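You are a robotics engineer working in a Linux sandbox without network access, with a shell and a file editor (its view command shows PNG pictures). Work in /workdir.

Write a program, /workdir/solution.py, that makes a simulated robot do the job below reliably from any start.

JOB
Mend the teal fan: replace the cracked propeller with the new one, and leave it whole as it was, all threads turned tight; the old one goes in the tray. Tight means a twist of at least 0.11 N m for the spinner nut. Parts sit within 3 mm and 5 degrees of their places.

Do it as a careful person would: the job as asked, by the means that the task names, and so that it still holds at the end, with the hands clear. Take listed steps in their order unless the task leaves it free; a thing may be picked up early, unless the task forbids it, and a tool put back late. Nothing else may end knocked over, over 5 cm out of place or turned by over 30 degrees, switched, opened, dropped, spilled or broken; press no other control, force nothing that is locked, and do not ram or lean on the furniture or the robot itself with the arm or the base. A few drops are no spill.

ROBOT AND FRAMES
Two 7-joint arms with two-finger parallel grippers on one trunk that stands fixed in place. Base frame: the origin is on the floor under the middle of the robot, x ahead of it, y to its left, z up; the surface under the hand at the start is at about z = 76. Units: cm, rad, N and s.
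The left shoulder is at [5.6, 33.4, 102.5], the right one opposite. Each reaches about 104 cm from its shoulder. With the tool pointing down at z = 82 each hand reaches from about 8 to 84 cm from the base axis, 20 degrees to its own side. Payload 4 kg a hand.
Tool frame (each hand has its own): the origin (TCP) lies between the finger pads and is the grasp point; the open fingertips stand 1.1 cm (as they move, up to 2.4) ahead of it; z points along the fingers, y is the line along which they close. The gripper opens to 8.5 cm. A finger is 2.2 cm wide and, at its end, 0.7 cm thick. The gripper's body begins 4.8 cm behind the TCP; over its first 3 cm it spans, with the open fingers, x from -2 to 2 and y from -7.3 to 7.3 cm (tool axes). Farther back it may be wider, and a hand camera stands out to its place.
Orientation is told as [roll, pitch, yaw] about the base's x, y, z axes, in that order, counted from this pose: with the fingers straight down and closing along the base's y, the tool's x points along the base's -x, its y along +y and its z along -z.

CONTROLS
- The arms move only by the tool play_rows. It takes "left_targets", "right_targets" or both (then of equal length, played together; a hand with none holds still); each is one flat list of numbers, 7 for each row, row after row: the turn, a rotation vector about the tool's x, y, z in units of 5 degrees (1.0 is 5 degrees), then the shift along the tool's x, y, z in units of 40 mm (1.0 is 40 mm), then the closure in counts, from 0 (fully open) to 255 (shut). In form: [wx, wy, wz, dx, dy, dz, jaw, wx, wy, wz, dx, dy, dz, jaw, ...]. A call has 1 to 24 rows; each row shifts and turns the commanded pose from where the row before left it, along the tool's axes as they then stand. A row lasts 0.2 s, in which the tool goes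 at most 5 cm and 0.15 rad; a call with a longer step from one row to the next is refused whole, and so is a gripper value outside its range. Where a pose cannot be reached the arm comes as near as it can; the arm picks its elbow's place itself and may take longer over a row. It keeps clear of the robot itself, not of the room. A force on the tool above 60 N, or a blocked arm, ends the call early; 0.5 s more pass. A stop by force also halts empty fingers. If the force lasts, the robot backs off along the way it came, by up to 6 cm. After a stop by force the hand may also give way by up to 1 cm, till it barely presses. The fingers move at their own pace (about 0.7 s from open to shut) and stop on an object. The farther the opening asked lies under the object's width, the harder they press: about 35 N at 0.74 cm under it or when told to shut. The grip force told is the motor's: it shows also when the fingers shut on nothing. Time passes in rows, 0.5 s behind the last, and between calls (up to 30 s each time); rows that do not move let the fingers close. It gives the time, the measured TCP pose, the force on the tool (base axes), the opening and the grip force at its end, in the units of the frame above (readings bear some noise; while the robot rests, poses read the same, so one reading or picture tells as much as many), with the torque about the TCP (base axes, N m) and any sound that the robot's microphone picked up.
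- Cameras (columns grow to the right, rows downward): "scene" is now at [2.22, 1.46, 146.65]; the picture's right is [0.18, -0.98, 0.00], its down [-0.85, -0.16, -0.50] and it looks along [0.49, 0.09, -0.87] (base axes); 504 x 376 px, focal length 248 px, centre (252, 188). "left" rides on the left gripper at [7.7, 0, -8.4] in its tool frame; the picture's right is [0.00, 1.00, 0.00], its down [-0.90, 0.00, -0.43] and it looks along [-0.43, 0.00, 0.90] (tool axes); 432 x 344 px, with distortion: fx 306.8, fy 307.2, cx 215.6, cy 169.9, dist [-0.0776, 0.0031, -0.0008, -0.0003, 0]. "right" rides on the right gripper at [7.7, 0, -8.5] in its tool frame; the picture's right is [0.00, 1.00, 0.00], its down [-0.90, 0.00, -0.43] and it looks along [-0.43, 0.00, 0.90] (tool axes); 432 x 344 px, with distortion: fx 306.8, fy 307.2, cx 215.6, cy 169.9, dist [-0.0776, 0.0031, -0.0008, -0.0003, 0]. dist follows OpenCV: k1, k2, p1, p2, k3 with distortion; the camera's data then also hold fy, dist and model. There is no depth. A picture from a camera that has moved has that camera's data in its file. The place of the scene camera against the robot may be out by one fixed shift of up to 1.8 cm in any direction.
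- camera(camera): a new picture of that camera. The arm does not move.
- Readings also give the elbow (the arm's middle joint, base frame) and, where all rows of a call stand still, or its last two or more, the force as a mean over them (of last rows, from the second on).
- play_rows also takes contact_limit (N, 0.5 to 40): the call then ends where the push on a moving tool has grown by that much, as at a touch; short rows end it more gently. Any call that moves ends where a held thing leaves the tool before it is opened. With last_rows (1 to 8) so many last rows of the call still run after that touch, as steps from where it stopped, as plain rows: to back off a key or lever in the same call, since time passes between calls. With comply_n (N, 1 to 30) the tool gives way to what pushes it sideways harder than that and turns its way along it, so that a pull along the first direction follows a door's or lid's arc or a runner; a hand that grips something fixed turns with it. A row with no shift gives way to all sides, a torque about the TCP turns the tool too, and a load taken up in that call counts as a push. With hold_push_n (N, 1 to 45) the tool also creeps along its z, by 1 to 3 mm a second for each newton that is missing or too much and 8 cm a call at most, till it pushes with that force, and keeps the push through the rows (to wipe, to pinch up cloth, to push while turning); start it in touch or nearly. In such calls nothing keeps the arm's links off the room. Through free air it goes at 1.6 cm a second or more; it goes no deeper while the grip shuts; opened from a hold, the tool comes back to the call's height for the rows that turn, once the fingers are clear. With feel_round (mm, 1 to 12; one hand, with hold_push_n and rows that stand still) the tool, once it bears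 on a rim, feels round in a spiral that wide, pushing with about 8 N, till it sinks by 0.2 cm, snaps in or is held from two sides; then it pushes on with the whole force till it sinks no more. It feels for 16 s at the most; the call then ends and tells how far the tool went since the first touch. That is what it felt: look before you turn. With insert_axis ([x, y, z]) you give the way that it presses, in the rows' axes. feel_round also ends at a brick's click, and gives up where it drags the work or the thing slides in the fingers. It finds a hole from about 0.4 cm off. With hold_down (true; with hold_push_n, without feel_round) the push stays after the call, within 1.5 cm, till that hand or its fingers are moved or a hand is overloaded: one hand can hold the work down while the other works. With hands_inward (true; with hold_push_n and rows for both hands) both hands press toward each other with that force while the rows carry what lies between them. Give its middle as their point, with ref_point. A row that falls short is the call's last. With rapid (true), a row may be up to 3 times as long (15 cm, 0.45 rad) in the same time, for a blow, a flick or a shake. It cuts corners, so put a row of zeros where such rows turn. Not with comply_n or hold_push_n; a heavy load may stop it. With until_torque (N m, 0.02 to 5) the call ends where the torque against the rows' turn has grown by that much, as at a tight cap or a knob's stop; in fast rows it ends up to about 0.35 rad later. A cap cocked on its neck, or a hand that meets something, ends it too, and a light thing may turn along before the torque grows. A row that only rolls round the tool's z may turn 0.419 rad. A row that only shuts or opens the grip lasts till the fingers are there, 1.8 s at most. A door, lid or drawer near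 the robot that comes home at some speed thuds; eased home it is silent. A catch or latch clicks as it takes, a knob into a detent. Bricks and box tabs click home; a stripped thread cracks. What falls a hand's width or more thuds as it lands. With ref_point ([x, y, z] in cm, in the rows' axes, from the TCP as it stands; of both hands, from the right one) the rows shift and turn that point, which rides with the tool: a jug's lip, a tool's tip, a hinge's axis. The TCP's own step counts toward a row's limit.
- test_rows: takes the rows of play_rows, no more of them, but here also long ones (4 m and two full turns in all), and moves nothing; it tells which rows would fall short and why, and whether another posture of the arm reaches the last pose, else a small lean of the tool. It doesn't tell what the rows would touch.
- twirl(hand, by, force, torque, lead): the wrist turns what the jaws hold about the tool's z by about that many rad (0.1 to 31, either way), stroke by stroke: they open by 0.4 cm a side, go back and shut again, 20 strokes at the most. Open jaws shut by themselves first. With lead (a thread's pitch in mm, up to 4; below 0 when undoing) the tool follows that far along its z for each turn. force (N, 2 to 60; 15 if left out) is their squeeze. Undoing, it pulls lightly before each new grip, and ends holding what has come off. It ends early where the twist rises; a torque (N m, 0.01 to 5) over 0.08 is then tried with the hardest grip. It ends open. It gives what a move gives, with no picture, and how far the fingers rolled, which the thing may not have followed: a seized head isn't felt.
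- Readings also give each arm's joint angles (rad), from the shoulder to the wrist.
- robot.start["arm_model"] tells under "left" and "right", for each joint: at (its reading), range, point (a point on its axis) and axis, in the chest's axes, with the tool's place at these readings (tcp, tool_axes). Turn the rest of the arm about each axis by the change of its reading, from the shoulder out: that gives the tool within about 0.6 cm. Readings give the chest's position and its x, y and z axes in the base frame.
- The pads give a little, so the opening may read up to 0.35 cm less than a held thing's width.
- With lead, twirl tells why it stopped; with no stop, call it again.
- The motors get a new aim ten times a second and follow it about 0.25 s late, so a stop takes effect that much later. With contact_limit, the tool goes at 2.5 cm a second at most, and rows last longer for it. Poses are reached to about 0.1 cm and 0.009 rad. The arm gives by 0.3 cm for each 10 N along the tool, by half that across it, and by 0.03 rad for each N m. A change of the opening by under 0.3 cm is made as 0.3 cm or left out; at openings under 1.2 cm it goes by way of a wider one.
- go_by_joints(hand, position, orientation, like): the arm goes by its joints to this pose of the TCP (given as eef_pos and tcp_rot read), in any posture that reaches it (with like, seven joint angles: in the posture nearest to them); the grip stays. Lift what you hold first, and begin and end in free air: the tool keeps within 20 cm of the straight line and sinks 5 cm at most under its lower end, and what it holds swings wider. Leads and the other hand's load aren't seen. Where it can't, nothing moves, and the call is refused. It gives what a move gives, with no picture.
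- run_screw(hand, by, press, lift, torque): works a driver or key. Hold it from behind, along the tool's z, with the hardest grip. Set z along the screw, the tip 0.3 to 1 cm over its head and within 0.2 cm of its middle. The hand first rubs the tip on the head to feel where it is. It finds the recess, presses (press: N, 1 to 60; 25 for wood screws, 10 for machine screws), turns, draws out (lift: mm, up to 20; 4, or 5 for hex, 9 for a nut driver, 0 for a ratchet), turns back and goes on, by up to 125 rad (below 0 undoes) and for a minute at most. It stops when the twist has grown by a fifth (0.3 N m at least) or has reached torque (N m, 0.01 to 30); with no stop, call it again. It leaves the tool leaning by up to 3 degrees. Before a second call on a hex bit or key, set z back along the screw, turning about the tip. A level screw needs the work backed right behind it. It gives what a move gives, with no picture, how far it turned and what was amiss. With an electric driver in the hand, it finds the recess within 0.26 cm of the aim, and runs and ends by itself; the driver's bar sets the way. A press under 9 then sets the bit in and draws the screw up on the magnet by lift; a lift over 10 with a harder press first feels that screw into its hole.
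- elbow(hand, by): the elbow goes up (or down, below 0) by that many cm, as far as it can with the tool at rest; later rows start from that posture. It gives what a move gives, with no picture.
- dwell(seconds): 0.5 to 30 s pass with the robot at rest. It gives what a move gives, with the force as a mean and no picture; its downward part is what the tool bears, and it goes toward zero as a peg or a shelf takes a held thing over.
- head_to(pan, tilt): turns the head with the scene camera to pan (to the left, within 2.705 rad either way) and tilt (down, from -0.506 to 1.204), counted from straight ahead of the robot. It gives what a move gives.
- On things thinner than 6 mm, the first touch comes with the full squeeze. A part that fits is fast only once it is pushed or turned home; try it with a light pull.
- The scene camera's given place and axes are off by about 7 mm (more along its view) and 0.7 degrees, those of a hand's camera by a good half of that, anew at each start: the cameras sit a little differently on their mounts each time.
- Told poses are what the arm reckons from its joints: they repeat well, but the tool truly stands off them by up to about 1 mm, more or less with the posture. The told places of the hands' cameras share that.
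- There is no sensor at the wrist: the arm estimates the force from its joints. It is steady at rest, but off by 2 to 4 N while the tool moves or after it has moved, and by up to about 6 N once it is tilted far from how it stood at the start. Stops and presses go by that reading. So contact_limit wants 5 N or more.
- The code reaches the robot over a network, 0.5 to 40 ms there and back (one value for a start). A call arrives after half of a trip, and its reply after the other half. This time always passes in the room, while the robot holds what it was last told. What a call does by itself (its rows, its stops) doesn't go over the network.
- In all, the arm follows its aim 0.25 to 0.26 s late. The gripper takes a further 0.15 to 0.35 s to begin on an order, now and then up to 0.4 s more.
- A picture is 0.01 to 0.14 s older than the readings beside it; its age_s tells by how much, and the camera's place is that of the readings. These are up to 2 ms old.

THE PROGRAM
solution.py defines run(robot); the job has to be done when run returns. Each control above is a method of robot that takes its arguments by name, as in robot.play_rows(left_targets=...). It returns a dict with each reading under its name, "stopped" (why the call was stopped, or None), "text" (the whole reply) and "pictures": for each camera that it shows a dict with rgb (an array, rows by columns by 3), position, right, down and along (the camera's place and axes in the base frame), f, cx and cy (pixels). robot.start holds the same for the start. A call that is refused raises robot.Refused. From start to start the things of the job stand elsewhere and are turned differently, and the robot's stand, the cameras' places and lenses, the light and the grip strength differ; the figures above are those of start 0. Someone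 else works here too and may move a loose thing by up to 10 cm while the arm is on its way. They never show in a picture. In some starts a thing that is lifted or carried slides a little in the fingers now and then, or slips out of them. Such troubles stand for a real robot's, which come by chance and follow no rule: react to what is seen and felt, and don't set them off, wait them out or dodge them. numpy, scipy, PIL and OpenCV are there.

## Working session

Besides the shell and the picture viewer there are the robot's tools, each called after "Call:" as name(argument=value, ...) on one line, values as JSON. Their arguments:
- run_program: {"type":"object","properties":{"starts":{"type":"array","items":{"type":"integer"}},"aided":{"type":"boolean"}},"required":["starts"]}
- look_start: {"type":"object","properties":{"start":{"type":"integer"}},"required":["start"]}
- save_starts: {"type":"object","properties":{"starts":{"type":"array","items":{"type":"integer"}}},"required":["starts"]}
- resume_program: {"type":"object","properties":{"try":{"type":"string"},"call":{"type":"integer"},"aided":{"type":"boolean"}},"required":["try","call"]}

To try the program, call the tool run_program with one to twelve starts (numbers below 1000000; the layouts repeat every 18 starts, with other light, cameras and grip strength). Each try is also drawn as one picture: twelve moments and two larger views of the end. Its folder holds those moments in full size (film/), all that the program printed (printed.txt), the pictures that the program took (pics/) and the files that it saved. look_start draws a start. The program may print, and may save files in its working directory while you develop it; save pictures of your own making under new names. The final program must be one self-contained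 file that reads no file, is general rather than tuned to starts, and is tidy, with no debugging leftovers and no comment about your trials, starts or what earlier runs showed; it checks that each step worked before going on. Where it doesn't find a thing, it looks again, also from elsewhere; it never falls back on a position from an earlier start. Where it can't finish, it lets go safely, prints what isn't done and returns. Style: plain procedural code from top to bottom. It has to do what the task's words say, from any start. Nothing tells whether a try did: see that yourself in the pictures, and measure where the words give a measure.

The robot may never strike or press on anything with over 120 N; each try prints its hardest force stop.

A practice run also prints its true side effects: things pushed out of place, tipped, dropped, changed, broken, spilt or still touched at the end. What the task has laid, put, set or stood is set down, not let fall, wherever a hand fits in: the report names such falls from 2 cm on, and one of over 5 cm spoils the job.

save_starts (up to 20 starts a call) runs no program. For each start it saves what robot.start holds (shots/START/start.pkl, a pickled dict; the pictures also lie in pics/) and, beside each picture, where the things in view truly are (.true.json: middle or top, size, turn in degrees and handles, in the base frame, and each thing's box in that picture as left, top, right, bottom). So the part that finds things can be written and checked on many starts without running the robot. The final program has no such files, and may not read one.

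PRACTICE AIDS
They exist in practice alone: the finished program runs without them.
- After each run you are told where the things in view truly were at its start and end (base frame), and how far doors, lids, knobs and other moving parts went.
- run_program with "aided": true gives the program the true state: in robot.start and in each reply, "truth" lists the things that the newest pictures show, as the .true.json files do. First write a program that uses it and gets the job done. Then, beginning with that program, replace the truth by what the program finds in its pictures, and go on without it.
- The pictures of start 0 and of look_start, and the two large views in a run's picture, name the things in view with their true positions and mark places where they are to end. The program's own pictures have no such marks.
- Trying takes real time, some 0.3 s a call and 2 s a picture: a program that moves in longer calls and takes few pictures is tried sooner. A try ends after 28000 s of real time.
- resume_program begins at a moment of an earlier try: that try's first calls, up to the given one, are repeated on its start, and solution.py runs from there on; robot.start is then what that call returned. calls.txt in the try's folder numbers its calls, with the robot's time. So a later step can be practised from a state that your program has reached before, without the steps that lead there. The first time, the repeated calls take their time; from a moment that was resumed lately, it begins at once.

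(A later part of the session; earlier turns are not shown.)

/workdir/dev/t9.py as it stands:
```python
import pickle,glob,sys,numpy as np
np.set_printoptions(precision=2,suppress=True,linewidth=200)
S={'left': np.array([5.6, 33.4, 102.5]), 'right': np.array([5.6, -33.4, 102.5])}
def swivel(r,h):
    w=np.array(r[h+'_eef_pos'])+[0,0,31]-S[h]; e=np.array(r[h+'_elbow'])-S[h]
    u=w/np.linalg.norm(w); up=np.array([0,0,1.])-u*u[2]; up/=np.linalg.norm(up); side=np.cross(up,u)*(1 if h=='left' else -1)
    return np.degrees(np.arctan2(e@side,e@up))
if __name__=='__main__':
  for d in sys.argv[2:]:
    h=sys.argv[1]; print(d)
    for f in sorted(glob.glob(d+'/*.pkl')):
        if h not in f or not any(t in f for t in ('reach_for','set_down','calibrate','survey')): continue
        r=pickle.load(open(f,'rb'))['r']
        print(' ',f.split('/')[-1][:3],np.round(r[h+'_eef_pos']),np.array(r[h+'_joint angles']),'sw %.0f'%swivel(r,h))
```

Call:
run_program(starts=[6,7,8,11,13,16,17,23,28,33,36,38], aided=true)

```text
start 6: the program ran to its end; ended at 927 s after 361 calls; force stops 0; side effects: none; picture: runs/022_start6/film.png
truly, at the start (base frame, cm): teal fan middle [37.1, -16.5, 84.8], turned -83.0 degrees; new propeller middle [40.0, -47.3, 77.5], turned 139.0 degrees; wire dome middle [37.1, -16.5, 94.5], turned -83.0 degrees; spinner nut middle [36.2, -16.6, 93.4], turned -83.0 degrees; push-on clip middle [48.8, -15.1, 93.3], turned -83.0 degrees; push-on clip middle [28.6, -6.5, 93.3], turned -83.0 degrees; push-on clip middle [31.2, -28.3, 93.3], turned -83.0 degrees; cracked propeller middle [36.3, -17.6, 90.7], turned -83.0 degrees; tray top [32.3, 11.0, 76.4], turned -84.0 degrees; test block lid middle [52.2, 20.0, 79.0], turned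 to -0.0 degrees (shut 0.0, open 100.0); tray middle [32.3, 11.0, 77.7], turned -84.0 degrees; quick-connect test block middle [53.0, 20.0, 78.1], turned -90.0 degrees; teal fan leaflet middle [70.9, -11.0, 89.3], turned -93.0 degrees
truly, at the end (base frame, cm): teal fan middle [37.1, -16.5, 84.8], turned -83.0 degrees; new propeller middle [35.3, -16.2, 90.7], turned 155.0 degrees; wire dome middle [34.0, -84.2, 78.7], turned -85.0 degrees; push-on clip middle [26.1, -55.9, 76.9], turned -64.0 degrees; push-on clip middle [31.6, -61.7, 76.9], turned -80.0 degrees; cracked propeller middle [32.5, 10.0, 77.9], turned -87.0 degrees; tray top [32.3, 11.0, 76.4], turned -84.0 degrees; new white capacitor middle [48.1, 43.7, 76.9], turned -70.0 degrees; new black capacitor middle [55.3, 46.9, 76.9], turned -20.0 degrees; capacitor meter middle [58.0, 55.0, 78.3], turned -90.0 degrees; red motor lead middle [70.5, -54.7, 83.2]; test block lid middle [52.2, 20.0, 79.0], turned to -0.0 degrees (shut 0.0, open 100.0); fan head middle [76.9, -55.4, 86.1], turned to 0.1 degrees (shut 0.0, open 35.0); taped splice middle [66.4, -65.7, 76.5], turned -90.0 degrees; quick-connect test block middle [53.0, 20.0, 78.1], turned -90.0 degrees
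truly, parts that move: test block lid turns from 0 (shut) to 100 (open) degrees: -0 at the start, -0 to -0 on the way, -0 at the end; fan head turns from 0 (shut) to 35 (open) degrees: 0.1 at the start, 0.1 to 0.1 on the way, 0.1 at the end; meter test key slides from 0 (shut) to 2 (open) mm: -0 at the start, -0 to -0 on the way, -0 at the end; fan rotor turns from 0 (shut) to 360 (open) degrees: -0 at the start, -0 to -0 on the way, -0 at the end
[684s #241] Setback: the spinner nut has slipped out of the fingers
[706s #252] Setback: the spinner nut isn't where it was
[733s #265] Setback: the spinner nut isn't where it was
[758s #279] Setback: the spinner nut isn't where it was
[783s #291] Setback: the spinner nut isn't where it was
[810s #304] Setback: the spinner nut isn't where it was
[836s #317] Setback: the spinner nut isn't where it was
[863s #330] Setback: the spinner nut isn't where it was
[889s #343] Setback: the spinner nut isn't where it was
[916s #356] Setback: the spinner nut isn't where it was
[927s #361] Not done: tighten the spinner nut; put the dome back; click on the far clip; click on the right clip; click on the left clip; check the closed fan

start 7: the program ran to its end; ended at 580 s after 205 calls; force stops 0; side effects: none; picture: runs/022_start7/film.png
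truly, at the start (base frame, cm): teal fan middle [34.6, -21.4, 84.8], turned -96.0 degrees; new propeller middle [40.6, -51.3, 77.5], turned 1.0 degrees; wire dome middle [34.6, -21.4, 94.5], turned -96.0 degrees; push-on clip middle [46.3, -22.6, 93.3], turned -96.0 degrees; push-on clip middle [28.4, -9.7, 93.3], turned -96.0 degrees; push-on clip middle [26.2, -31.6, 93.3], turned -96.0 degrees; cracked propeller middle [33.5, -22.3, 90.7], turned -96.0 degrees; tray top [32.5, 9.3, 76.4], turned -90.0 degrees; teal fan leaflet middle [71.3, -8.5, 89.3], turned -92.0 degrees; tray middle [32.5, 9.3, 77.7], turned -90.0 degrees; test block lid middle [52.2, 20.0, 79.0], turned to -0.0 degrees (shut 0.0, open 100.0); quick-connect test block middle [53.0, 20.0, 78.1], turned -90.0 degrees
truly, at the end (base frame, cm): teal fan middle [34.6, -21.4, 84.8], turned -96.0 degrees; new propeller middle [40.6, -51.3, 77.5], turned 1.0 degrees; wire dome middle [35.0, -83.9, 78.7], turned -96.0 degrees; spinner nut middle [24.5, -65.8, 77.1], turned -93.0 degrees; push-on clip middle [53.0, -41.2, 76.9], turned 39.0 degrees; push-on clip middle [47.4, -65.8, 76.9], turned -96.0 degrees; push-on clip middle [24.6, -58.2, 76.9], turned -96.0 degrees; cracked propeller middle [33.5, -22.3, 90.7], turned -96.0 degrees; tray top [32.5, 9.3, 76.4], turned -90.0 degrees; meter test key middle [50.8, 55.0, 79.8], slid to -0.0 (shut 0.0, open 0.2); new white capacitor middle [48.1, 43.7, 76.9], turned -70.0 degrees; new black capacitor middle [55.3, 46.9, 76.9], turned -20.0 degrees; capacitor meter middle [58.0, 55.0, 78.3], turned -90.0 degrees; red motor lead middle [70.5, -54.7, 83.2]; test block lid middle [52.2, 20.0, 79.0], turned to -0.0 degrees (shut 0.0, open 100.0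); fan head middle [76.9, -55.4, 86.1], turned to 0.1 degrees (shut 0.0, open 35.0)
truly, parts that move: test block lid turns from 0 (shut) to 100 (open) degrees: -0 at the start, -0 to -0 on the way, -0 at the end; fan head turns from 0 (shut) to 35 (open) degrees: 0.1 at the start, 0.1 to 0.1 on the way, 0.1 at the end; meter test key slides from 0 (shut) to 2 (open) mm: -0 at the start, -0 to -0 on the way, -0 at the end; fan rotor turns from 0 (shut) to 360 (open) degrees: -0 at the start, -0 to -0 on the way, -0 at the end
[545s #167] Setback: the right hand fell short of [ 44. -63. 110.]
[547s #169] Setback: the right hand fell short of [ 44. -63. 110.]
[549s #171] Setback: the right hand fell short of [ 44. -63. 110.]
[550s #173] Setback: the right hand fell short of [ 44. -63. 110.]
[552s #175] Setback: the right hand fell short of [ 44. -63. 110.]
[554s #177] Setback: the right hand fell short of [ 44. -63. 110.]
[556s #179] Setback: the right hand fell short of [ 44. -63. 110.]
[558s #181] Setback: the right hand fell short of [ 44. -63. 110.]
[560s #183] Setback: the right hand fell short of [ 44. -63. 110.]
[562s #185] Setback: the right hand fell short of [ 44. -63. 110.]
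[563s #187] Setback: the right hand fell short of [ 44. -63. 110.]
[565s #189] Setback: the right hand fell short of [ 44. -63. 110.]
[567s #191] Setback: the right hand fell short of [ 44. -63. 110.]
[569s #193] Setback: the right hand fell short of [ 44. -63. 110.]
[571s #195] Setback: the right hand fell short of [ 44. -63. 110.]
[572s #197] Setback: the right hand fell short of [ 44. -63. 110.]
[574s #199] Setback: the right hand fell short of [ 44. -63. 110.]
[576s #201] Setback: the right hand fell short of [ 44. -63. 110.]
[578s #203] Setback: the right hand fell short of [ 44. -63. 110.]
[580s #205] Setback: the right hand fell short of [ 44. -63. 110.]
[580s #205] Not done: lay the cracked propeller in the tray; fit the new propeller; tighten the spinner nut; put the dome back; click on the far clip; click on the right clip; click on the left clip; check the closed fan

start 8: the program ran to its end; ended at 1108 s after 370 calls; force stops 0; side effects: none; picture: runs/022_start8/film.png
truly, at the start (base frame, cm): teal fan middle [40.6, -0.7, 84.8], turned -98.0 degrees; new propeller middle [40.5, -31.7, 77.5], turned -122.0 degrees; wire dome middle [40.6, -0.7, 94.5], turned -98.0 degrees; spinner nut middle [39.7, -0.5, 93.4], turned -98.0 degrees; push-on clip middle [52.3, -2.2, 93.3], turned -98.0 degrees; push-on clip middle [34.8, 11.2, 93.3], turned -98.0 degrees; push-on clip middle [31.9, -10.6, 93.3], turned -98.0 degrees; cracked propeller middle [39.6, -1.5, 90.7], turned -98.0 degrees; tray top [37.0, 31.4, 76.4], turned -84.0 degrees; tray middle [37.0, 31.4, 77.7], turned -84.0 degrees
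truly, at the end (base frame, cm): teal fan middle [40.6, -0.7, 84.8], turned -98.0 degrees; new propeller middle [39.5, -1.5, 90.7], turned -96.0 degrees; wire dome middle [40.6, -0.7, 94.5], turned -98.0 degrees; push-on clip middle [34.9, 11.2, 93.3], turned -98.0 degrees; push-on clip middle [31.9, -10.6, 93.3], turned -97.0 degrees; cracked propeller middle [36.8, 30.5, 77.9], turned -98.0 degrees; tray top [37.0, 31.4, 76.4], turned -84.0 degrees; test block lid middle [57.3, 40.0, 79.0], turned to -0.0 degrees (shut 0.0, open 100.0); quick-connect test block middle [58.0, 40.0, 78.1], turned -90.0 degrees; tray middle [37.0, 31.4, 77.7], turned -84.0 degrees; new white capacitor middle [53.1, 63.7, 76.9], turned -70.0 degrees; red motor lead middle [75.5, -34.7, 83.2]; new black capacitor middle [60.3, 66.9, 76.9], turned -20.0 degrees; taped splice middle [71.4, -45.7, 76.5], turned -90.0 degrees
truly, parts that move: test block lid turns from 0 (shut) to 100 (open) degrees: -0 at the start, -0 to -0 on the way, -0 at the end; fan head turns from 0 (shut) to 35 (open) degrees: 0.1 at the start, 0.1 to 0.1 on the way, 0.1 at the end; fan rotor turns from 0 (shut) to 360 (open) degrees: -0 at the start, -0 to -0 on the way, -0 at the end
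[1108s #370] The fan is mended.

start 11: the program ran to its end; ended at 1009 s after 307 calls; force stops 0; side effects: none; picture: runs/022_start11/film.png
truly, at the start (base frame, cm): teal fan middle [39.1, -7.2, 84.8], turned -93.0 degrees; new propeller middle [37.7, -43.1, 77.5], turned 40.0 degrees; wire dome middle [39.1, -7.2, 94.5], turned -93.0 degrees; spinner nut middle [38.2, -7.1, 93.4], turned -93.0 degrees; push-on clip middle [50.9, -7.8, 93.3], turned -93.0 degrees; push-on clip middle [32.4, 4.2, 93.3], turned -93.0 degrees; push-on clip middle [31.3, -17.8, 93.3], turned -93.0 degrees; cracked propeller middle [38.1, -8.1, 90.7], turned -93.0 degrees; tray top [32.4, 19.5, 76.4], turned -92.0 degrees; tray middle [32.4, 19.5, 77.7], turned -92.0 degrees; test block lid middle [52.2, 30.0, 79.0], turned to -0.0 degrees (shut 0.0, open 100.0); teal fan leaflet middle [71.8, 0.2, 89.3], turned -90.0 degrees; quick-connect test block middle [53.0, 30.0, 78.1], turned -90.0 degrees
truly, at the end (base frame, cm): teal fan middle [39.1, -7.2, 84.8], turned -93.0 degrees; new propeller middle [39.0, -6.9, 90.7], turned 21.0 degrees; wire dome middle [36.6, -78.3, 78.7], turned -89.0 degrees; spinner nut middle [38.2, -7.2, 93.4], turned -90.0 degrees; push-on clip middle [48.1, -55.7, 76.9], turned -93.0 degrees; push-on clip middle [52.7, -39.1, 76.9], turned -26.0 degrees; cracked propeller middle [32.4, 18.3, 77.9], turned -93.0 degrees; tray top [32.4, 19.5, 76.4], turned -92.0 degrees; new white capacitor middle [48.1, 53.7, 76.9], turned -70.0 degrees; test block lid middle [52.2, 30.0, 79.0], turned to -0.0 degrees (shut 0.0, open 100.0); new black capacitor middle [55.3, 56.9, 76.9], turned -20.0 degrees; quick-connect test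 block middle [53.0, 30.0, 78.1], turned -90.0 degrees; red motor lead middle [70.5, -44.7, 83.2]; capacitor meter middle [58.0, 65.0, 78.3], turned -90.0 degrees; fan head middle [77.0, -45.4, 86.1], turned to 0.1 degrees (shut 0.0, open 35.0); taped splice middle [66.4, -55.7, 76.5], turned -90.0 degrees
truly, parts that move: test block lid turns from 0 (shut) to 100 (open) degrees: -0 at the start, -0 to -0 on the way, -0 at the end; fan head turns from 0 (shut) to 35 (open) degrees: 0.1 at the start, 0.1 to 0.1 on the way, 0.1 at the end; fan rotor turns from 0 (shut) to 360 (open) degrees: -0 at the start, -0 to -0 on the way, -0 at the end
[907s #265] Setback: the right hand fell short of [ 36. -78. 102.]
[925s #272] Setback: the right hand fell short of [ 36. -78. 102.]
[929s #273] Setback: the right hand fell short of [ 38.  -7. 106.]
[945s #280] Setback: the right hand fell short of [ 36. -78. 102.]
[948s #281] Setback: the right hand fell short of [ 38.  -7. 106.]
[964s #288] Setback: the right hand fell short of [ 36. -78. 102.]
[968s #289] Setback: the right hand fell short of [ 38.  -7. 106.]
[983s #296] Setback: the right hand fell short of [ 36. -78. 102.]
[987s #297] Setback: the right hand fell short of [ 38.  -7. 106.]
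[1002s #304] Setback: the right hand fell short of [ 36. -78. 102.]
[1009s #307] Not done: put the dome back; click on the far clip; click on the right clip; click on the left clip; check the closed fan

start 13: the program ran to its end; ended at 1097 s after 361 calls; force stops 0; side effects: none; picture: runs/022_start13/film.png
truly, at the start (base frame, cm): teal fan middle [49.6, -10.9, 84.8], turned -86.0 degrees; new propeller middle [42.0, -40.5, 77.5], turned -49.0 degrees; wire dome middle [49.7, -10.9, 94.5], turned -86.0 degrees; spinner nut middle [48.7, -11.0, 93.4], turned -86.0 degrees; push-on clip middle [61.4, -10.2, 93.3], turned -86.0 degrees; push-on clip middle [41.7, -0.4, 93.3], turned -86.0 degrees; push-on clip middle [43.1, -22.4, 93.3], turned -86.0 degrees; cracked propeller middle [48.8, -12.0, 90.7], turned -86.0 degrees; tray top [37.3, 23.5, 76.4], turned -87.0 degrees; tray middle [37.3, 23.5, 77.7], turned -87.0 degrees; test block lid middle [57.3, 30.0, 79.0], turned to -0.0 degrees (shut 0.0, open 100.0); teal fan leaflet middle [76.1, -0.2, 89.3], turned -89.0 degrees; quick-connect test block middle [58.0, 30.0, 78.1], turned -90.0 degrees
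truly, at the end (base frame, cm): teal fan middle [49.5, -11.1, 84.8], turned -87.0 degrees; new propeller middle [48.6, -12.1, 90.7], turned -88.0 degrees; wire dome middle [49.6, -11.1, 94.5], turned -87.0 degrees; push-on clip middle [41.6, -0.5, 93.3], turned -87.0 degrees; push-on clip middle [42.8, -22.5, 93.3], turned -84.0 degrees; cracked propeller middle [37.3, 22.3, 77.9], turned -86.0 degrees; tray top [37.3, 23.5, 76.4], turned -87.0 degrees; new white capacitor middle [53.1, 53.7, 76.9], turned -70.0 degrees; test block lid middle [57.3, 30.0, 79.0], turned to -0.0 degrees (shut 0.0, open 100.0); new black capacitor middle [60.3, 56.9, 76.9], turned -20.0 degrees; quick-connect test block middle [58.0, 30.0, 78.1], turned -90.0 degrees; tray middle [37.3, 23.5, 77.7], turned -87.0 degrees; red motor lead middle [75.5, -44.7, 83.2]; capacitor meter middle [63.0, 65.0, 78.3], turned -90.0 degrees; taped splice middle [71.4, -55.7, 76.5], turned -90.0 degrees
truly, parts that move: test block lid turns from 0 (shut) to 100 (open) degrees: -0 at the start, -0 to -0 on the way, -0 at the end; fan head turns from 0 (shut) to 35 (open) degrees: 0.1 at the start, 0.1 to 0.1 on the way, 0.1 at the end; fan rotor turns from 0 (shut) to 360 (open) degrees: -0 at the start, -0 to -0 on the way, -0 at the end
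[1097s #361] The fan is mended.

start 16: the program ran to its end; ended at 1126 s after 381 calls; force stops 0; side effects: none; picture: runs/022_start16/film.png
truly, at the start (base frame, cm): teal fan middle [42.9, -8.9, 84.8], turned -72.0 degrees; new propeller middle [34.4, -40.6, 77.5], turned -57.0 degrees; wire dome middle [42.9, -8.9, 94.5], turned -72.0 degrees; spinner nut middle [42.0, -9.2, 93.4], turned -72.0 degrees; push-on clip middle [54.1, -5.3, 93.3], turned -72.0 degrees; push-on clip middle [32.6, -0.7, 93.3], turned -72.0 degrees; push-on clip middle [39.4, -21.6, 93.3], turned -72.0 degrees; cracked propeller middle [42.3, -10.1, 90.7], turned -72.0 degrees; tray top [32.8, 22.5, 76.4], turned -83.0 degrees; tray middle [32.8, 22.5, 77.7], turned -83.0 degrees; test block lid middle [52.3, 30.0, 79.0], turned to -0.0 degrees (shut 0.0, open 100.0)
truly, at the end (base frame, cm): teal fan middle [42.9, -9.0, 84.8], turned -72.0 degrees; new propeller middle [42.3, -10.2, 90.7], turned -74.0 degrees; wire dome middle [42.9, -9.0, 94.5], turned -72.0 degrees; push-on clip middle [32.6, -0.7, 93.3], turned -73.0 degrees; push-on clip middle [39.3, -21.7, 93.3], turned -71.0 degrees; cracked propeller middle [33.0, 21.6, 77.9], turned -72.0 degrees; tray top [32.8, 22.5, 76.4], turned -83.0 degrees; new white capacitor middle [48.1, 53.7, 76.9], turned -70.0 degrees; test block lid middle [52.3, 30.0, 79.0], turned to -0.0 degrees (shut 0.0, open 100.0); new black capacitor middle [55.3, 56.9, 76.9], turned -20.0 degrees; quick-connect test block middle [53.0, 30.0, 78.1], turned -90.0 degrees; red motor lead middle [70.5, -44.7, 83.2]; capacitor meter middle [58.0, 65.0, 78.3], turned -90.0 degrees; taped splice middle [66.4, -55.7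, 76.5], turned -90.0 degrees; fan head middle [76.9, -45.4, 86.1], turned to 0.1 degrees (shut 0.0, open 35.0); tray middle [32.8, 22.5, 77.7], turned -83.0 degrees
truly, parts that move: test block lid turns from 0 (shut) to 100 (open) degrees: -0 at the start, -0 to -0 on the way, -0 at the end; fan head turns from 0 (shut) to 35 (open) degrees: 0.1 at the start, 0.1 to 0.1 on the way, 0.1 at the end; fan rotor turns from 0 (shut) to 360 (open) degrees: -0 at the start, -0 to -0 on the way, -0 at the end
[615s #208] Setback: the fingers didn't close on the new propeller
[1126s #381] The fan is mended.

start 17: the program ran to its end; ended at 1148 s after 465 calls; force stops 0; side effects: none; picture: runs/022_start17/film.png
truly, at the start (base frame, cm): teal fan middle [47.3, 0.5, 84.8], turned -102.0 degrees; new propeller middle [45.4, -33.5, 77.5], turned -42.0 degrees; wire dome middle [47.3, 0.5, 94.5], turned -102.0 degrees; spinner nut middle [46.4, 0.7, 93.4], turned -102.0 degrees; push-on clip middle [58.8, -1.8, 93.3], turned -102.0 degrees; push-on clip middle [42.4, 12.8, 93.3], turned -102.0 degrees; push-on clip middle [38.0, -8.8, 93.3], turned -102.0 degrees; cracked propeller middle [46.2, -0.2, 90.7], turned -102.0 degrees; tray top [37.5, 30.9, 76.4], turned -91.0 degrees
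truly, at the end (base frame, cm): teal fan middle [47.3, 0.5, 84.8], turned -102.0 degrees; new propeller middle [33.9, -57.8, 77.5], turned -32.0 degrees; wire dome middle [39.6, -80.9, 78.7], turned -102.0 degrees; spinner nut middle [43.3, -51.4, 77.1], turned -93.0 degrees; push-on clip middle [53.0, -47.2, 76.9], turned -102.0 degrees; push-on clip middle [34.1, -45.1, 76.9], turned -98.0 degrees; cracked propeller middle [37.4, 29.8, 77.9], turned -102.0 degrees; tray top [37.5, 30.9, 76.4], turned -91.0 degrees; test block lid middle [57.3, 40.0, 79.0], turned to -0.0 degrees (shut 0.0, open 100.0); quick-connect test block middle [58.0, 40.0, 78.1], turned -90.0 degrees; tray middle [37.5, 30.9, 77.7], turned -91.0 degrees; new white capacitor middle [53.1, 63.7, 76.9], turned -70.0 degrees; red motor lead middle [75.5, -34.7, 83.2]; new black capacitor middle [60.3, 66.9, 76.9], turned -20.0 degrees; taped splice middle [71.4, -45.7, 76.5], turned -90.0 degrees
truly, parts that move: test block lid turns from 0 (shut) to 100 (open) degrees: -0 at the start, -0 to -0 on the way, -0 at the end; fan head turns from 0 (shut) to 35 (open) degrees: 0.1 at the start, 0.1 to 0.1 on the way, 0.1 at the end; fan rotor turns from 0 (shut) to 360 (open) degrees: -0 at the start, -0 to -0 on the way, -0 at the end
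[516s #152] Setback: the spinner nut has slipped out of the fingers
[619s #207] Setback: the fan isn't where it was
[670s #230] Setback: the fingers met something on their way down to the new propeller
[711s #251] Setback: the fan isn't where it was
[772s #281] Setback: the new propeller has slid in the fingers
[832s #311] Setback: the fan isn't where it was
[893s #341] Setback: the fan isn't where it was
[954s #371] Setback: the new propeller has slid in the fingers
[1010s #398] Setback: the new propeller has slipped out of the fingers
[1053s #420] Setback: the fan isn't where it was
[1115s #450] Setback: the fan isn't where it was
[1148s #465] Not done: fit the new propeller; tighten the spinner nut; put the dome back; click on the far clip; click on the right clip; click on the left clip; check the closed fan

start 23: the program ran to its end; ended at 1134 s after 378 calls; force stops 0; side effects: none; picture: runs/022_start23/film.png
truly, at the start (base frame, cm): teal fan middle [47.7, -7.7, 84.8], turned -74.0 degrees; new propeller middle [47.5, -39.1, 77.5], turned 40.0 degrees; wire dome middle [47.7, -7.7, 94.5], turned -74.0 degrees; spinner nut middle [46.8, -8.0, 93.4], turned -74.0 degrees; push-on clip middle [59.1, -4.6, 93.3], turned -74.0 degrees; push-on clip middle [37.7, 0.9, 93.3], turned -74.0 degrees; push-on clip middle [43.7, -20.3, 93.3], turned -74.0 degrees; cracked propeller middle [47.1, -8.9, 90.7], turned -74.0 degrees; tray top [41.1, 22.2, 76.4], turned -91.0 degrees; tray middle [41.1, 22.2, 77.7], turned -91.0 degrees
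truly, at the end (base frame, cm): teal fan middle [47.7, -7.8, 84.8], turned -74.0 degrees; new propeller middle [47.5, -7.4, 90.7], turned 42.0 degrees; wire dome middle [47.8, -7.8, 94.5], turned -74.0 degrees; push-on clip middle [59.1, -4.6, 93.3], turned -73.0 degrees; push-on clip middle [37.7, 0.8, 93.3], turned -75.0 degrees; push-on clip middle [43.7, -20.4, 93.3], turned -74.0 degrees; cracked propeller middle [41.4, 21.3, 77.9], turned -74.0 degrees; tray top [41.1, 22.2, 76.4], turned -91.0 degrees; new white capacitor middle [58.1, 53.7, 76.9], turned -70.0 degrees; test block lid middle [62.3, 30.0, 79.0], turned to -0.0 degrees (shut 0.0, open 100.0); tray middle [41.1, 22.2, 77.7], turned -91.0 degrees; new black capacitor middle [65.3, 56.9, 76.9], turned -20.0 degrees; quick-connect test block middle [63.0, 30.0, 78.1], turned -90.0 degrees
truly, parts that move: test block lid turns from 0 (shut) to 100 (open) degrees: -0 at the start, -0 to -0 on the way, -0 at the end; fan head turns from 0 (shut) to 35 (open) degrees: 0.1 at the start, 0.1 to 0.1 on the way, 0.1 at the end; fan rotor turns from 0 (shut) to 360 (open) degrees: -0 at the start, -0 to -0 on the way, -0 at the end
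[977s #294] Setback: the fingers didn't close on the far clip
[1134s #378] The fan is mended.

start 28: the program ran to its end; ended at 1224 s after 431 calls; force stops 0; side effects: none; picture: runs/022_start28/film.png
truly, at the start (base frame, cm): teal fan middle [35.8, -13.1, 84.8], turned -111.0 degrees; new propeller middle [39.7, -49.9, 77.5], turned 28.0 degrees; wire dome middle [35.8, -13.2, 94.5], turned -111.0 degrees; push-on clip middle [46.8, -17.3, 93.3], turned -111.0 degrees; push-on clip middle [32.9, -0.3, 93.3], turned -111.0 degrees; push-on clip middle [25.1, -20.8, 93.3], turned -111.0 degrees; cracked propeller middle [34.6, -13.7, 90.7], turned -111.0 degrees; tray top [32.8, 17.8, 76.4], turned -93.0 degrees; tray middle [32.8, 17.8, 77.7], turned -93.0 degrees
truly, at the end (base frame, cm): teal fan middle [35.7, -13.2, 84.8], turned -111.0 degrees; new propeller middle [35.8, -12.7, 90.7], turned 11.0 degrees; wire dome middle [35.7, -13.2, 94.5], turned -112.0 degrees; push-on clip middle [46.7, -17.5, 93.3], turned -103.0 degrees; push-on clip middle [33.0, -0.3, 93.3], turned -115.0 degrees; push-on clip middle [24.9, -20.8, 93.3], turned -110.0 degrees; cracked propeller middle [32.5, 16.8, 77.9], turned -111.0 degrees; tray top [32.8, 17.8, 76.4], turned -93.0 degrees; new white capacitor middle [48.1, 48.7, 76.9], turned -70.0 degrees; new black capacitor middle [55.3, 51.9, 76.9], turned -20.0 degrees; test block lid middle [52.2, 25.0, 79.0], turned to -0.0 degrees (shut 0.0, open 100.0); red motor lead middle [70.5, -49.7, 83.2]; capacitor meter middle [58.0, 60.0, 78.3], turned -90.0 degrees; quick-connect test block middle [53.0, 25.0, 78.1], turned -90.0 degrees; fan head middle [76.9, -50.4, 86.1], turned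 to 0.1 degrees (shut 0.0, open 35.0); taped splice middle [66.4, -60.7, 76.5], turned -90.0 degrees
truly, parts that move: fan head turns from 0 (shut) to 35 (open) degrees: 0.1 at the start, 0.1 to 0.1 on the way, 0.1 at the end; test block lid turns from 0 (shut) to 100 (open) degrees: -0 at the start, -0 to -0 on the way, -0 at the end; fan rotor turns from 0 (shut) to 360 (open) degrees: -0 at the start, -0 to -0 on the way, -0 at the end
[1052s #337] Setback: the far clip doesn't click home
[1143s #390] Setback: the left clip has slid in the fingers
[1224s #431] The fan is mended.

start 33: the program ran to its end; ended at 1600 s after 618 calls; force stops 0; side effects: none; picture: runs/022_start33/film.png
truly, at the start (base frame, cm): teal fan middle [51.6, -3.6, 84.8], turned -88.0 degrees; new propeller middle [46.7, -33.1, 77.5], turned -136.0 degrees; wire dome middle [51.6, -3.6, 94.5], turned -88.0 degrees; spinner nut middle [50.6, -3.7, 93.4], turned -88.0 degrees; push-on clip middle [63.3, -3.2, 93.3], turned -88.0 degrees; push-on clip middle [43.9, 7.1, 93.3], turned -88.0 degrees; push-on clip middle [44.7, -14.9, 93.3], turned -88.0 degrees; cracked propeller middle [50.7, -4.6, 90.7], turned -88.0 degrees; tray top [36.9, 26.6, 76.4], turned -87.0 degrees; tray middle [36.9, 26.6, 77.7], turned -87.0 degrees; test block lid middle [57.3, 35.0, 79.0], turned to -0.0 degrees (shut 0.0, open 100.0); quick-connect test block middle [58.0, 35.0, 78.1], turned -90.0 degrees
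truly, at the end (base frame, cm): teal fan middle [51.6, -3.8, 84.8], turned -87.0 degrees; new propeller middle [51.5, -3.3, 90.7], turned 33.0 degrees; wire dome middle [51.7, -3.7, 94.5], turned -87.0 degrees; push-on clip middle [63.3, -3.2, 93.3], turned -64.0 degrees; push-on clip middle [43.8, 6.9, 93.3], turned -89.0 degrees; push-on clip middle [44.8, -15.1, 93.3], turned -85.0 degrees; cracked propeller middle [37.1, 25.3, 77.9], turned -88.0 degrees; tray top [36.9, 26.6, 76.4], turned -87.0 degrees; test block lid middle [57.3, 35.0, 79.0], turned to -0.0 degrees (shut 0.0, open 100.0); new white capacitor middle [53.1, 58.7, 76.9], turned -70.0 degrees; quick-connect test block middle [58.0, 35.0, 78.1], turned -90.0 degrees; tray middle [36.9, 26.6, 77.7], turned -87.0 degrees; new black capacitor middle [60.3, 61.9, 76.9], turned -20.0 degrees; red motor lead middle [75.5, -39.7, 83.2]; taped splice middle [71.4, -50.7, 76.5], turned -90.0 degrees
truly, parts that move: test block lid turns from 0 (shut) to 100 (open) degrees: -0 at the start, -0 to -0 on the way, -0 at the end; fan head turns from 0 (shut) to 35 (open) degrees: 0.1 at the start, 0.1 to 0.1 on the way, 0.1 at the end; fan rotor turns from 0 (shut) to 360 (open) degrees: -0 at the start, -0 to -0 on the way, -0 at the end
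[563s #179] Setback: the cracked propeller has slipped out of the fingers
[664s #235] Setback: the fan isn't where it was
[724s #264] Setback: the new propeller has slipped out of the fingers
[764s #284] Setback: the new propeller has slid in the fingers
[824s #314] Setback: the fan isn't where it was
[885s #344] Setback: the fan isn't where it was
[946s #374] Setback: the new propeller has slid in the fingers
[1006s #404] Setback: the new propeller has slid in the fingers
[1485s #556] Setback: the right clip has slid in the fingers
[1600s #618] The fan is mended.

start 36: the program ran to its end; ended at 1101 s after 367 calls; force stops 0; side effects: none; picture: runs/022_start36/film.png
truly, at the start (base frame, cm): teal fan middle [39.8, 3.8, 84.8], turned -83.0 degrees; new propeller middle [42.9, -23.9, 77.5], turned 28.0 degrees; wire dome middle [39.8, 3.8, 94.5], turned -83.0 degrees; push-on clip middle [51.4, 5.3, 93.3], turned -83.0 degrees; push-on clip middle [31.1, 13.7, 93.3], turned -83.0 degrees; push-on clip middle [34.0, -8.1, 93.3], turned -83.0 degrees; cracked propeller middle [39.0, 2.7, 90.7], turned -83.0 degrees; tray top [37.8, 34.9, 76.4], turned -88.0 degrees; teal fan leaflet middle [76.0, 12.0, 89.3], turned -90.0 degrees
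truly, at the end (base frame, cm): teal fan middle [39.7, 3.7, 84.8], turned -83.0 degrees; new propeller middle [39.6, 4.2, 90.7], turned 37.0 degrees; wire dome middle [39.8, 3.8, 94.5], turned -83.0 degrees; push-on clip middle [31.1, 13.8, 93.3], turned -84.0 degrees; push-on clip middle [33.8, -8.1, 93.3], turned -150.0 degrees; cracked propeller middle [37.9, 33.8, 77.9], turned -83.0 degrees; tray top [37.8, 34.9, 76.4], turned -88.0 degrees; test block lid middle [57.3, 40.0, 79.0], turned to -0.0 degrees (shut 0.0, open 100.0); tray middle [37.8, 34.9, 77.7], turned -88.0 degrees; quick-connect test block middle [58.0, 40.0, 78.1], turned -90.0 degrees; new white capacitor middle [53.1, 63.7, 76.9], turned -70.0 degrees; red motor lead middle [75.5, -34.7, 83.2]; new black capacitor middle [60.3, 66.9, 76.9], turned -20.0 degrees; taped splice middle [71.4, -45.7, 76.5], turned -90.0 degrees
truly, parts that move: test block lid turns from 0 (shut) to 100 (open) degrees: -0 at the start, -0 to -0 on the way, -0 at the end; fan head turns from 0 (shut) to 35 (open) degrees: 0.1 at the start, 0.1 to 0.1 on the way, 0.1 at the end; fan rotor turns from 0 (shut) to 360 (open) degrees: -0 at the start, -0 to -0 on the way, -0 at the end
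[1101s #367] The fan is mended.

start 38: the program ran to its end; ended at 250 s after 154 calls; force stops 0; side effects: sf guard is still touched; picture: runs/022_start38/film.png
truly, at the start (base frame, cm): teal fan middle [40.5, -9.3, 84.8], turned -88.0 degrees; new propeller middle [36.7, -44.3, 77.5], turned 19.0 degrees; wire dome middle [40.5, -9.3, 94.5], turned -88.0 degrees; spinner nut middle [39.5, -9.3, 93.4], turned -88.0 degrees; push-on clip middle [52.2, -8.9, 93.3], turned -88.0 degrees; push-on clip middle [32.9, 1.5, 93.3], turned -88.0 degrees; push-on clip middle [33.5, -20.5, 93.3], turned -88.0 degrees; cracked propeller middle [39.6, -10.2, 90.7], turned -88.0 degrees; tray top [32.2, 20.5, 76.4], turned -85.0 degrees; tray middle [32.2, 20.5, 77.7], turned -85.0 degrees; teal fan leaflet middle [71.2, -0.1, 89.3], turned -88.0 degrees; test block lid middle [52.3, 30.0, 79.0], turned to -0.0 degrees (shut 0.0, open 100.0); quick-connect test block middle [53.0, 30.0, 78.1], turned -90.0 degrees
truly, at the end (base frame, cm): teal fan middle [40.5, -9.3, 84.8], turned -88.0 degrees; new propeller middle [36.7, -44.3, 77.5], turned 19.0 degrees; wire dome middle [44.0, -50.4, 106.9], turned 0.0 degrees; spinner nut middle [39.6, -9.3, 93.4], turned -88.0 degrees; push-on clip middle [49.9, -35.4, 76.9], turned -43.0 degrees; push-on clip middle [24.4, -56.7, 76.9], turned -88.0 degrees; push-on clip middle [48.5, -55.3, 76.9], turned -88.0 degrees; cracked propeller middle [39.6, -10.3, 90.7], turned -88.0 degrees; tray top [32.2, 20.5, 76.4], turned -85.0 degrees; new white capacitor middle [48.1, 53.7, 76.9], turned -70.0 degrees; test block lid middle [52.3, 30.0, 79.0], turned to -0.0 degrees (shut 0.0, open 100.0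); new black capacitor middle [55.3, 56.9, 76.9], turned -20.0 degrees; quick-connect test block middle [53.0, 30.0, 78.1], turned -90.0 degrees; red motor lead middle [70.5, -44.7, 83.2]; capacitor meter middle [58.0, 65.0, 78.3], turned -90.0 degrees; taped splice middle [66.4, -55.7, 76.5], turned -90.0 degrees
truly, parts that move: test block lid turns from 0 (shut) to 100 (open) degrees: -0 at the start, -0 to -0 on the way, -0 at the end; fan head turns from 0 (shut) to 35 (open) degrees: 0.1 at the start, 0.1 to 0.1 on the way, 0.1 at the end; fan rotor turns from 0 (shut) to 360 (open) degrees: -0 at the start, -0 to -0 on the way, -0 at the end
[208s #113] Setback: the right hand fell short of [ 34. -83. 102.]
[210s #115] Setback: the right hand fell short of [ 34. -83. 102.]
[212s #117] Setback: the right hand fell short of [ 34. -83. 102.]
[214s #119] Setback: the right hand fell short of [ 34. -83. 102.]
[216s #121] Setback: the right hand fell short of [ 34. -83. 102.]
[217s #123] Setback: the right hand fell short of [ 34. -83. 102.]
[219s #125] Setback: the right hand fell short of [ 34. -83. 102.]
[221s #127] Setback: the right hand fell short of [ 34. -83. 102.]
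[223s #129] Setback: the right hand fell short of [ 34. -83. 102.]
[225s #131] Setback: the right hand fell short of [ 34. -83. 102.]
[227s #133] Setback: the right hand fell short of [ 34. -83. 102.]
[228s #135] Setback: the right hand fell short of [ 34. -83. 102.]
[230s #137] Setback: the right hand fell short of [ 34. -83. 102.]
[232s #139] Setback: the right hand fell short of [ 34. -83. 102.]
[234s #141] Setback: the right hand fell short of [ 34. -83. 102.]
[236s #143] Setback: the right hand fell short of [ 34. -83. 102.]
[238s #145] Setback: the right hand fell short of [ 34. -83. 102.]
[240s #147] Setback: the right hand fell short of [ 34. -83. 102.]
[242s #149] Setback: the right hand fell short of [ 34. -83. 102.]
[243s #151] Setback: the right hand fell short of [ 34. -83. 102.]
[250s #154] Not done: lift off the dome; unscrew the spinner nut; lay the cracked propeller in the tray; fit the new propeller; tighten the spinner nut; put the dome back; click on the far clip; click on the right clip; click on the left clip; check the closed fan
```

```bash
cd /workdir; for s in 7 11 38; do echo == $s; grep -n -m2 -B3 "Setback" runs/022_start$s/log.txt | cut -c1-420; done; python3 dev/t9.py right runs/022_start7 runs/022_start38 runs/022_start11
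```

```text
== 7
51-    [540s #165] pin_down spinner nut 042_right__empty_seat score 0.46 NONE pose [ 33.56 -21.32  92.95] (no truth)
52-[540s #165] STEP scrap ['cracked propeller']
53-    [545s #167] play_rows right [42.97, -58.95, 109.81] [-0.005, -0.005, -1.649] w 5.72 F [-0.8, 0.3, 0.4] right hand out of reach, approached as far as the arm can: row 12 (row 12: joint 1 at its end (1 is at the shoulder); short by 1.2 cm and 0.017 rad) 
54:[545s #167] Setback: the right hand fell short of [ 44. -63. 110.]
55-    [547s #169] play_rows right [43.11, -59.05, 109.86] [0.004, -0.007, -1.651] w 5.72 F [0.3, 0.2, 0.1] right hand out of reach, approached as far as the arm can: row 1 (row 1: joint 1 at its end (1 is at the shoulder); short by 1.4 cm and 0.017 rad) 
56:[547s #169] Setback: the right hand fell short of [ 44. -63. 110.]
== 11
86-[893s #259] STEP put_on ['dome']
87-    [900s #263] measure_fan right 066_right_measure_fan score 0.59 fan [38.15 -7.17] -3.59 err [ 0.02 -0.02] -0.6 tilt 0
88-    [907s #265] play_rows right [36.26, -61.18, 103.53] [0.008, 0.005, 3.044] w 7.2 F [-0.3, -1.0, 0.8] right hand out of reach, approached as far as the arm can: row 17 (row 17: joint 1 at its end (1 is at the shoulder); short by 3.3 cm and 0.017 rad) 
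89:[907s #265] Setback: the right hand fell short of [ 36. -78. 102.]
90-    [919s #270] measure_fan right 068_right_measure_fan score 0.62 fan [38.18 -7.16] -3.56 err [ 0.05 -0.01] -0.6 tilt 0
91-    [925s #272] play_rows right [36.21, -61.21, 103.58] [0.007, -0.009, -2.67] w 7.2 F [-0.3, -0.2, 0.1] right hand out of reach, approached as far as the arm can: row 17 (row 17: joint 1 at its end (1 is at the shoulder); short by 3.3 cm and 0.087 rad) 
92:[925s #272] Setback: the right hand fell short of [ 36. -78. 102.]
== 38
33-    [198s #110] look_in_hand 033_right_look_in_hand score 0.56 slid 0.13 in hand [0.05 0.04 6.32] pose [39.57 -9.47 91.87] err [ 0.04 -0.04  0.17] yawerr -0.4 tilt 0
34-    [203s #111] free_place dome [ 34.5  -82.82]
35-    [208s #113] play_rows right [36.05, -61.04, 102.61] [0.002, -0.002, -3.112] w 4.4 F [0.1, 2.0, -0.9] right hand out of reach, approached as far as the arm can: row 16 (row 16: joint 1 at its end (1 is at the shoulder); short by 1.8 cm and 0.0 rad) 
36:[208s #113] Setback: the right hand fell short of [ 34. -83. 102.]
37-    [208s #113] free_place dome [ 34.5  -82.82]
38-    [210s #115] play_rows right [36.14, -61.14, 102.68] [0.002, -0.002, -3.112] w 4.4 F [0.2, 1.8, -1.4] right hand out of reach, approached as far as the arm can: row 1 (row 1: joint 1 at its end (1 is at the shoulder); short by 1.9 cm and 0.0 rad) 
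39:[210s #115] Setback: the right hand fell short of [ 34. -83. 102.]
runs/022_start7
  010 [ 33. -21. 110.] [-0.91  0.44 -1.84  1.7   0.43  1.56  1.69] sw 39
  011 [ 34. -22. 103.] [-0.88  0.2  -1.45  1.88  0.21  1.24  1.02] sw 15
  012 [ 34. -21. 110.] [-1.    0.25 -1.66  1.68  0.25  1.49 -0.04] sw 21
  013 [ 34. -21. 103.] [-0.87  0.26 -1.5   1.87  0.27  1.27 -1.07] sw 20
  014 [ 34. -22. 110.] [-0.99  0.29 -1.71  1.68  0.28  1.5  -1.9 ] sw 25
  015 [ 36. -28. 108.] [-0.83  0.82 -2.05  1.74  0.72  1.78 -1.16] sw 74
  017 [ 42. -45. 110.] [-1.13  0.87 -1.96  1.47  0.86  1.93  0.96] sw 80
  018 [ 42. -71. 110.] [-1.29  0.82 -1.37  0.93  0.84  1.87  1.89] sw 61
  019 [ 46. -23. 100.] [-0.37  0.45 -0.91  1.64  0.37  1.24 -0.71] sw 25
  022 [ 53. -41.  84.] [-0.86  1.22 -1.49  1.67  1.22  1.46  1.49] sw 74
  024 [ 26. -32. 100.] [-1.15  0.84 -2.2   2.18  0.65  1.54 -0.32] sw 72
  027 [ 25. -58.  84.] [-1.8   1.23 -1.7   2.2   1.22  1.46  0.54] sw 81
  028 [ 28. -10. 100.] [-0.26  0.36 -1.37  1.91  0.39  1.19  0.75] sw 27
  031 [ 47. -66.  84.] [-1.28  1.24 -1.45  1.48  1.23  1.48  1.83] sw 74
  032 [ 34. -21. 103.] [-0.8   0.14 -1.31  1.89  0.14  1.22 -0.65] sw 10
  035 [ 34. -84.  87.] [-1.56  1.19 -1.38  1.21  1.15  1.55  0.3 ] sw 70
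  039 [ 34. -21. 100.] [-0.76  0.59 -1.72  1.96  0.6   1.33 -0.41] sw 46
  041 [ 25. -66.  84.] [-1.81  0.86 -1.23  2.    0.97  1.05  0.86] sw 48
runs/022_start38
  010 [ 40.  -9. 110.] [-0.2   0.61 -1.49  1.39  0.61  1.67  1.43] sw 50
  011 [ 39. -10. 103.] [-0.17  0.49 -1.19  1.59  0.47  1.38  0.57] sw 34
  012 [ 39. -10. 110.] [-0.05  0.35 -0.95  1.41  0.28  1.52 -0.24] sw 23
  013 [ 39. -10. 103.] [-0.15  0.47 -1.14  1.59  0.43  1.36 -1.39] sw 31
  014 [ 39. -10. 110.] [-0.18  0.45 -1.22  1.41  0.42  1.57 -2.17] sw 34
  015 [ 41. -16. 108.] [-0.42  0.67 -1.62  1.5   0.67  1.66 -1.1 ] sw 56
  017 [ 42. -33. 110.] [-0.92  0.73 -1.84  1.52  0.72  1.79  0.75] sw 66
  018 [ 42. -59. 111.] [-1.33  0.77 -1.6   1.25  0.8   1.82  1.53] sw 64
  019 [ 52.  -9. 100.] [ 0.02  0.7  -0.9   1.27  0.53  1.41 -0.84] sw 36
  022 [ 50. -35.  84.] [-0.67  0.83 -1.01  1.81  0.84  1.    0.13] sw 41
  024 [ 34. -20. 100.] [-0.76  0.39 -1.52  1.96  0.41  1.2   0.16] sw 30
  027 [ 48. -55.  84.] [-1.16  1.19 -1.45  1.66  1.2   1.43  0.63] sw 72
  028 [ 33.   2. 100.] [ 0.15  0.81 -1.49  1.57  0.81  1.51  0.47] sw 58
  031 [ 25. -57.  84.] [-1.78  1.2  -1.7   2.24  1.2   1.44  1.67] sw 79
  032 [ 40.  -9. 103.] [-1.73 -0.56 -1.78  1.58 -0.55  1.45  0.02] sw -43
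runs/022_start11
  010 [ 38.  -7. 110.] [-0.13  0.6  -1.46  1.39  0.6   1.66  1.39] sw 49
  011 [ 38.  -7. 103.] [-0.08  0.5  -1.15  1.57  0.46  1.38  0.52] sw 34
  012 [ 38.  -7. 110.] [ 0.06  0.36 -0.91  1.38  0.28  1.53 -0.3 ] sw 23
  013 [ 38.  -7. 103.] [-0.05  0.49 -1.12  1.57  0.45  1.38 -1.46] sw 32
  014 [ 38.  -7. 110.] [ 0.04  0.36 -0.93  1.39  0.28  1.53 -2.1 ] sw 24
  015 [ 40. -13. 108.] [-0.31  0.79 -1.75  1.49  0.79  1.76 -1.29] sw 67
  017 [ 42. -31. 111.] [-0.87  0.74 -1.86  1.52  0.73  1.8   0.69] sw 67
  018 [ 42. -57. 110.] [-1.32  0.77 -1.66  1.3   0.8   1.82  1.46] sw 65
  019 [ 51.  -8. 100.] [ 0.04  0.68 -0.89  1.3   0.52  1.4  -0.96] sw 35
  022 [ 53. -31.  84.] [-0.57  0.92 -1.08  1.71  0.9   1.11  0.32] sw 47
  024 [ 31. -18. 100.] [-0.7   0.34 -1.54  1.98  0.37  1.18  0.  ] sw 26
  027 [ 53. -39.  84.] [-0.83  1.26 -1.55  1.7   1.27  1.52  1.3 ] sw 79
  028 [ 32.   4. 100.] [ 0.24  0.77 -1.36  1.51  0.75  1.47  0.41] sw 53
  031 [ 48. -56.  84.] [-1.18  1.23 -1.5   1.67  1.23  1.47  1.57] sw 75
  032 [ 38.  -7. 103.] [-0.02  0.44 -1.02  1.58  0.38  1.33 -1.11] sw 27
  035 [ 36. -78.  88.] [-1.57  1.19 -1.47  1.38  1.17  1.54  0.15] sw 73
  039 [ 38.  -7. 100.] [-0.14  0.68 -1.4   1.65  0.68  1.41 -0.61] sw 49
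  041 [ 26. -57.  83.] [-1.63  0.63 -1.05  2.23  0.84  0.75  0.73] sw 33
  053 [ 37. -44.  90.] [-2.72 -0.42 -2.05  2.09 -0.47  0.91  1.67] sw -27
  060 [ 26. -57.  84.] [-1.25  0.41 -0.47  2.24  0.36  0.55  1.24] sw 12
```

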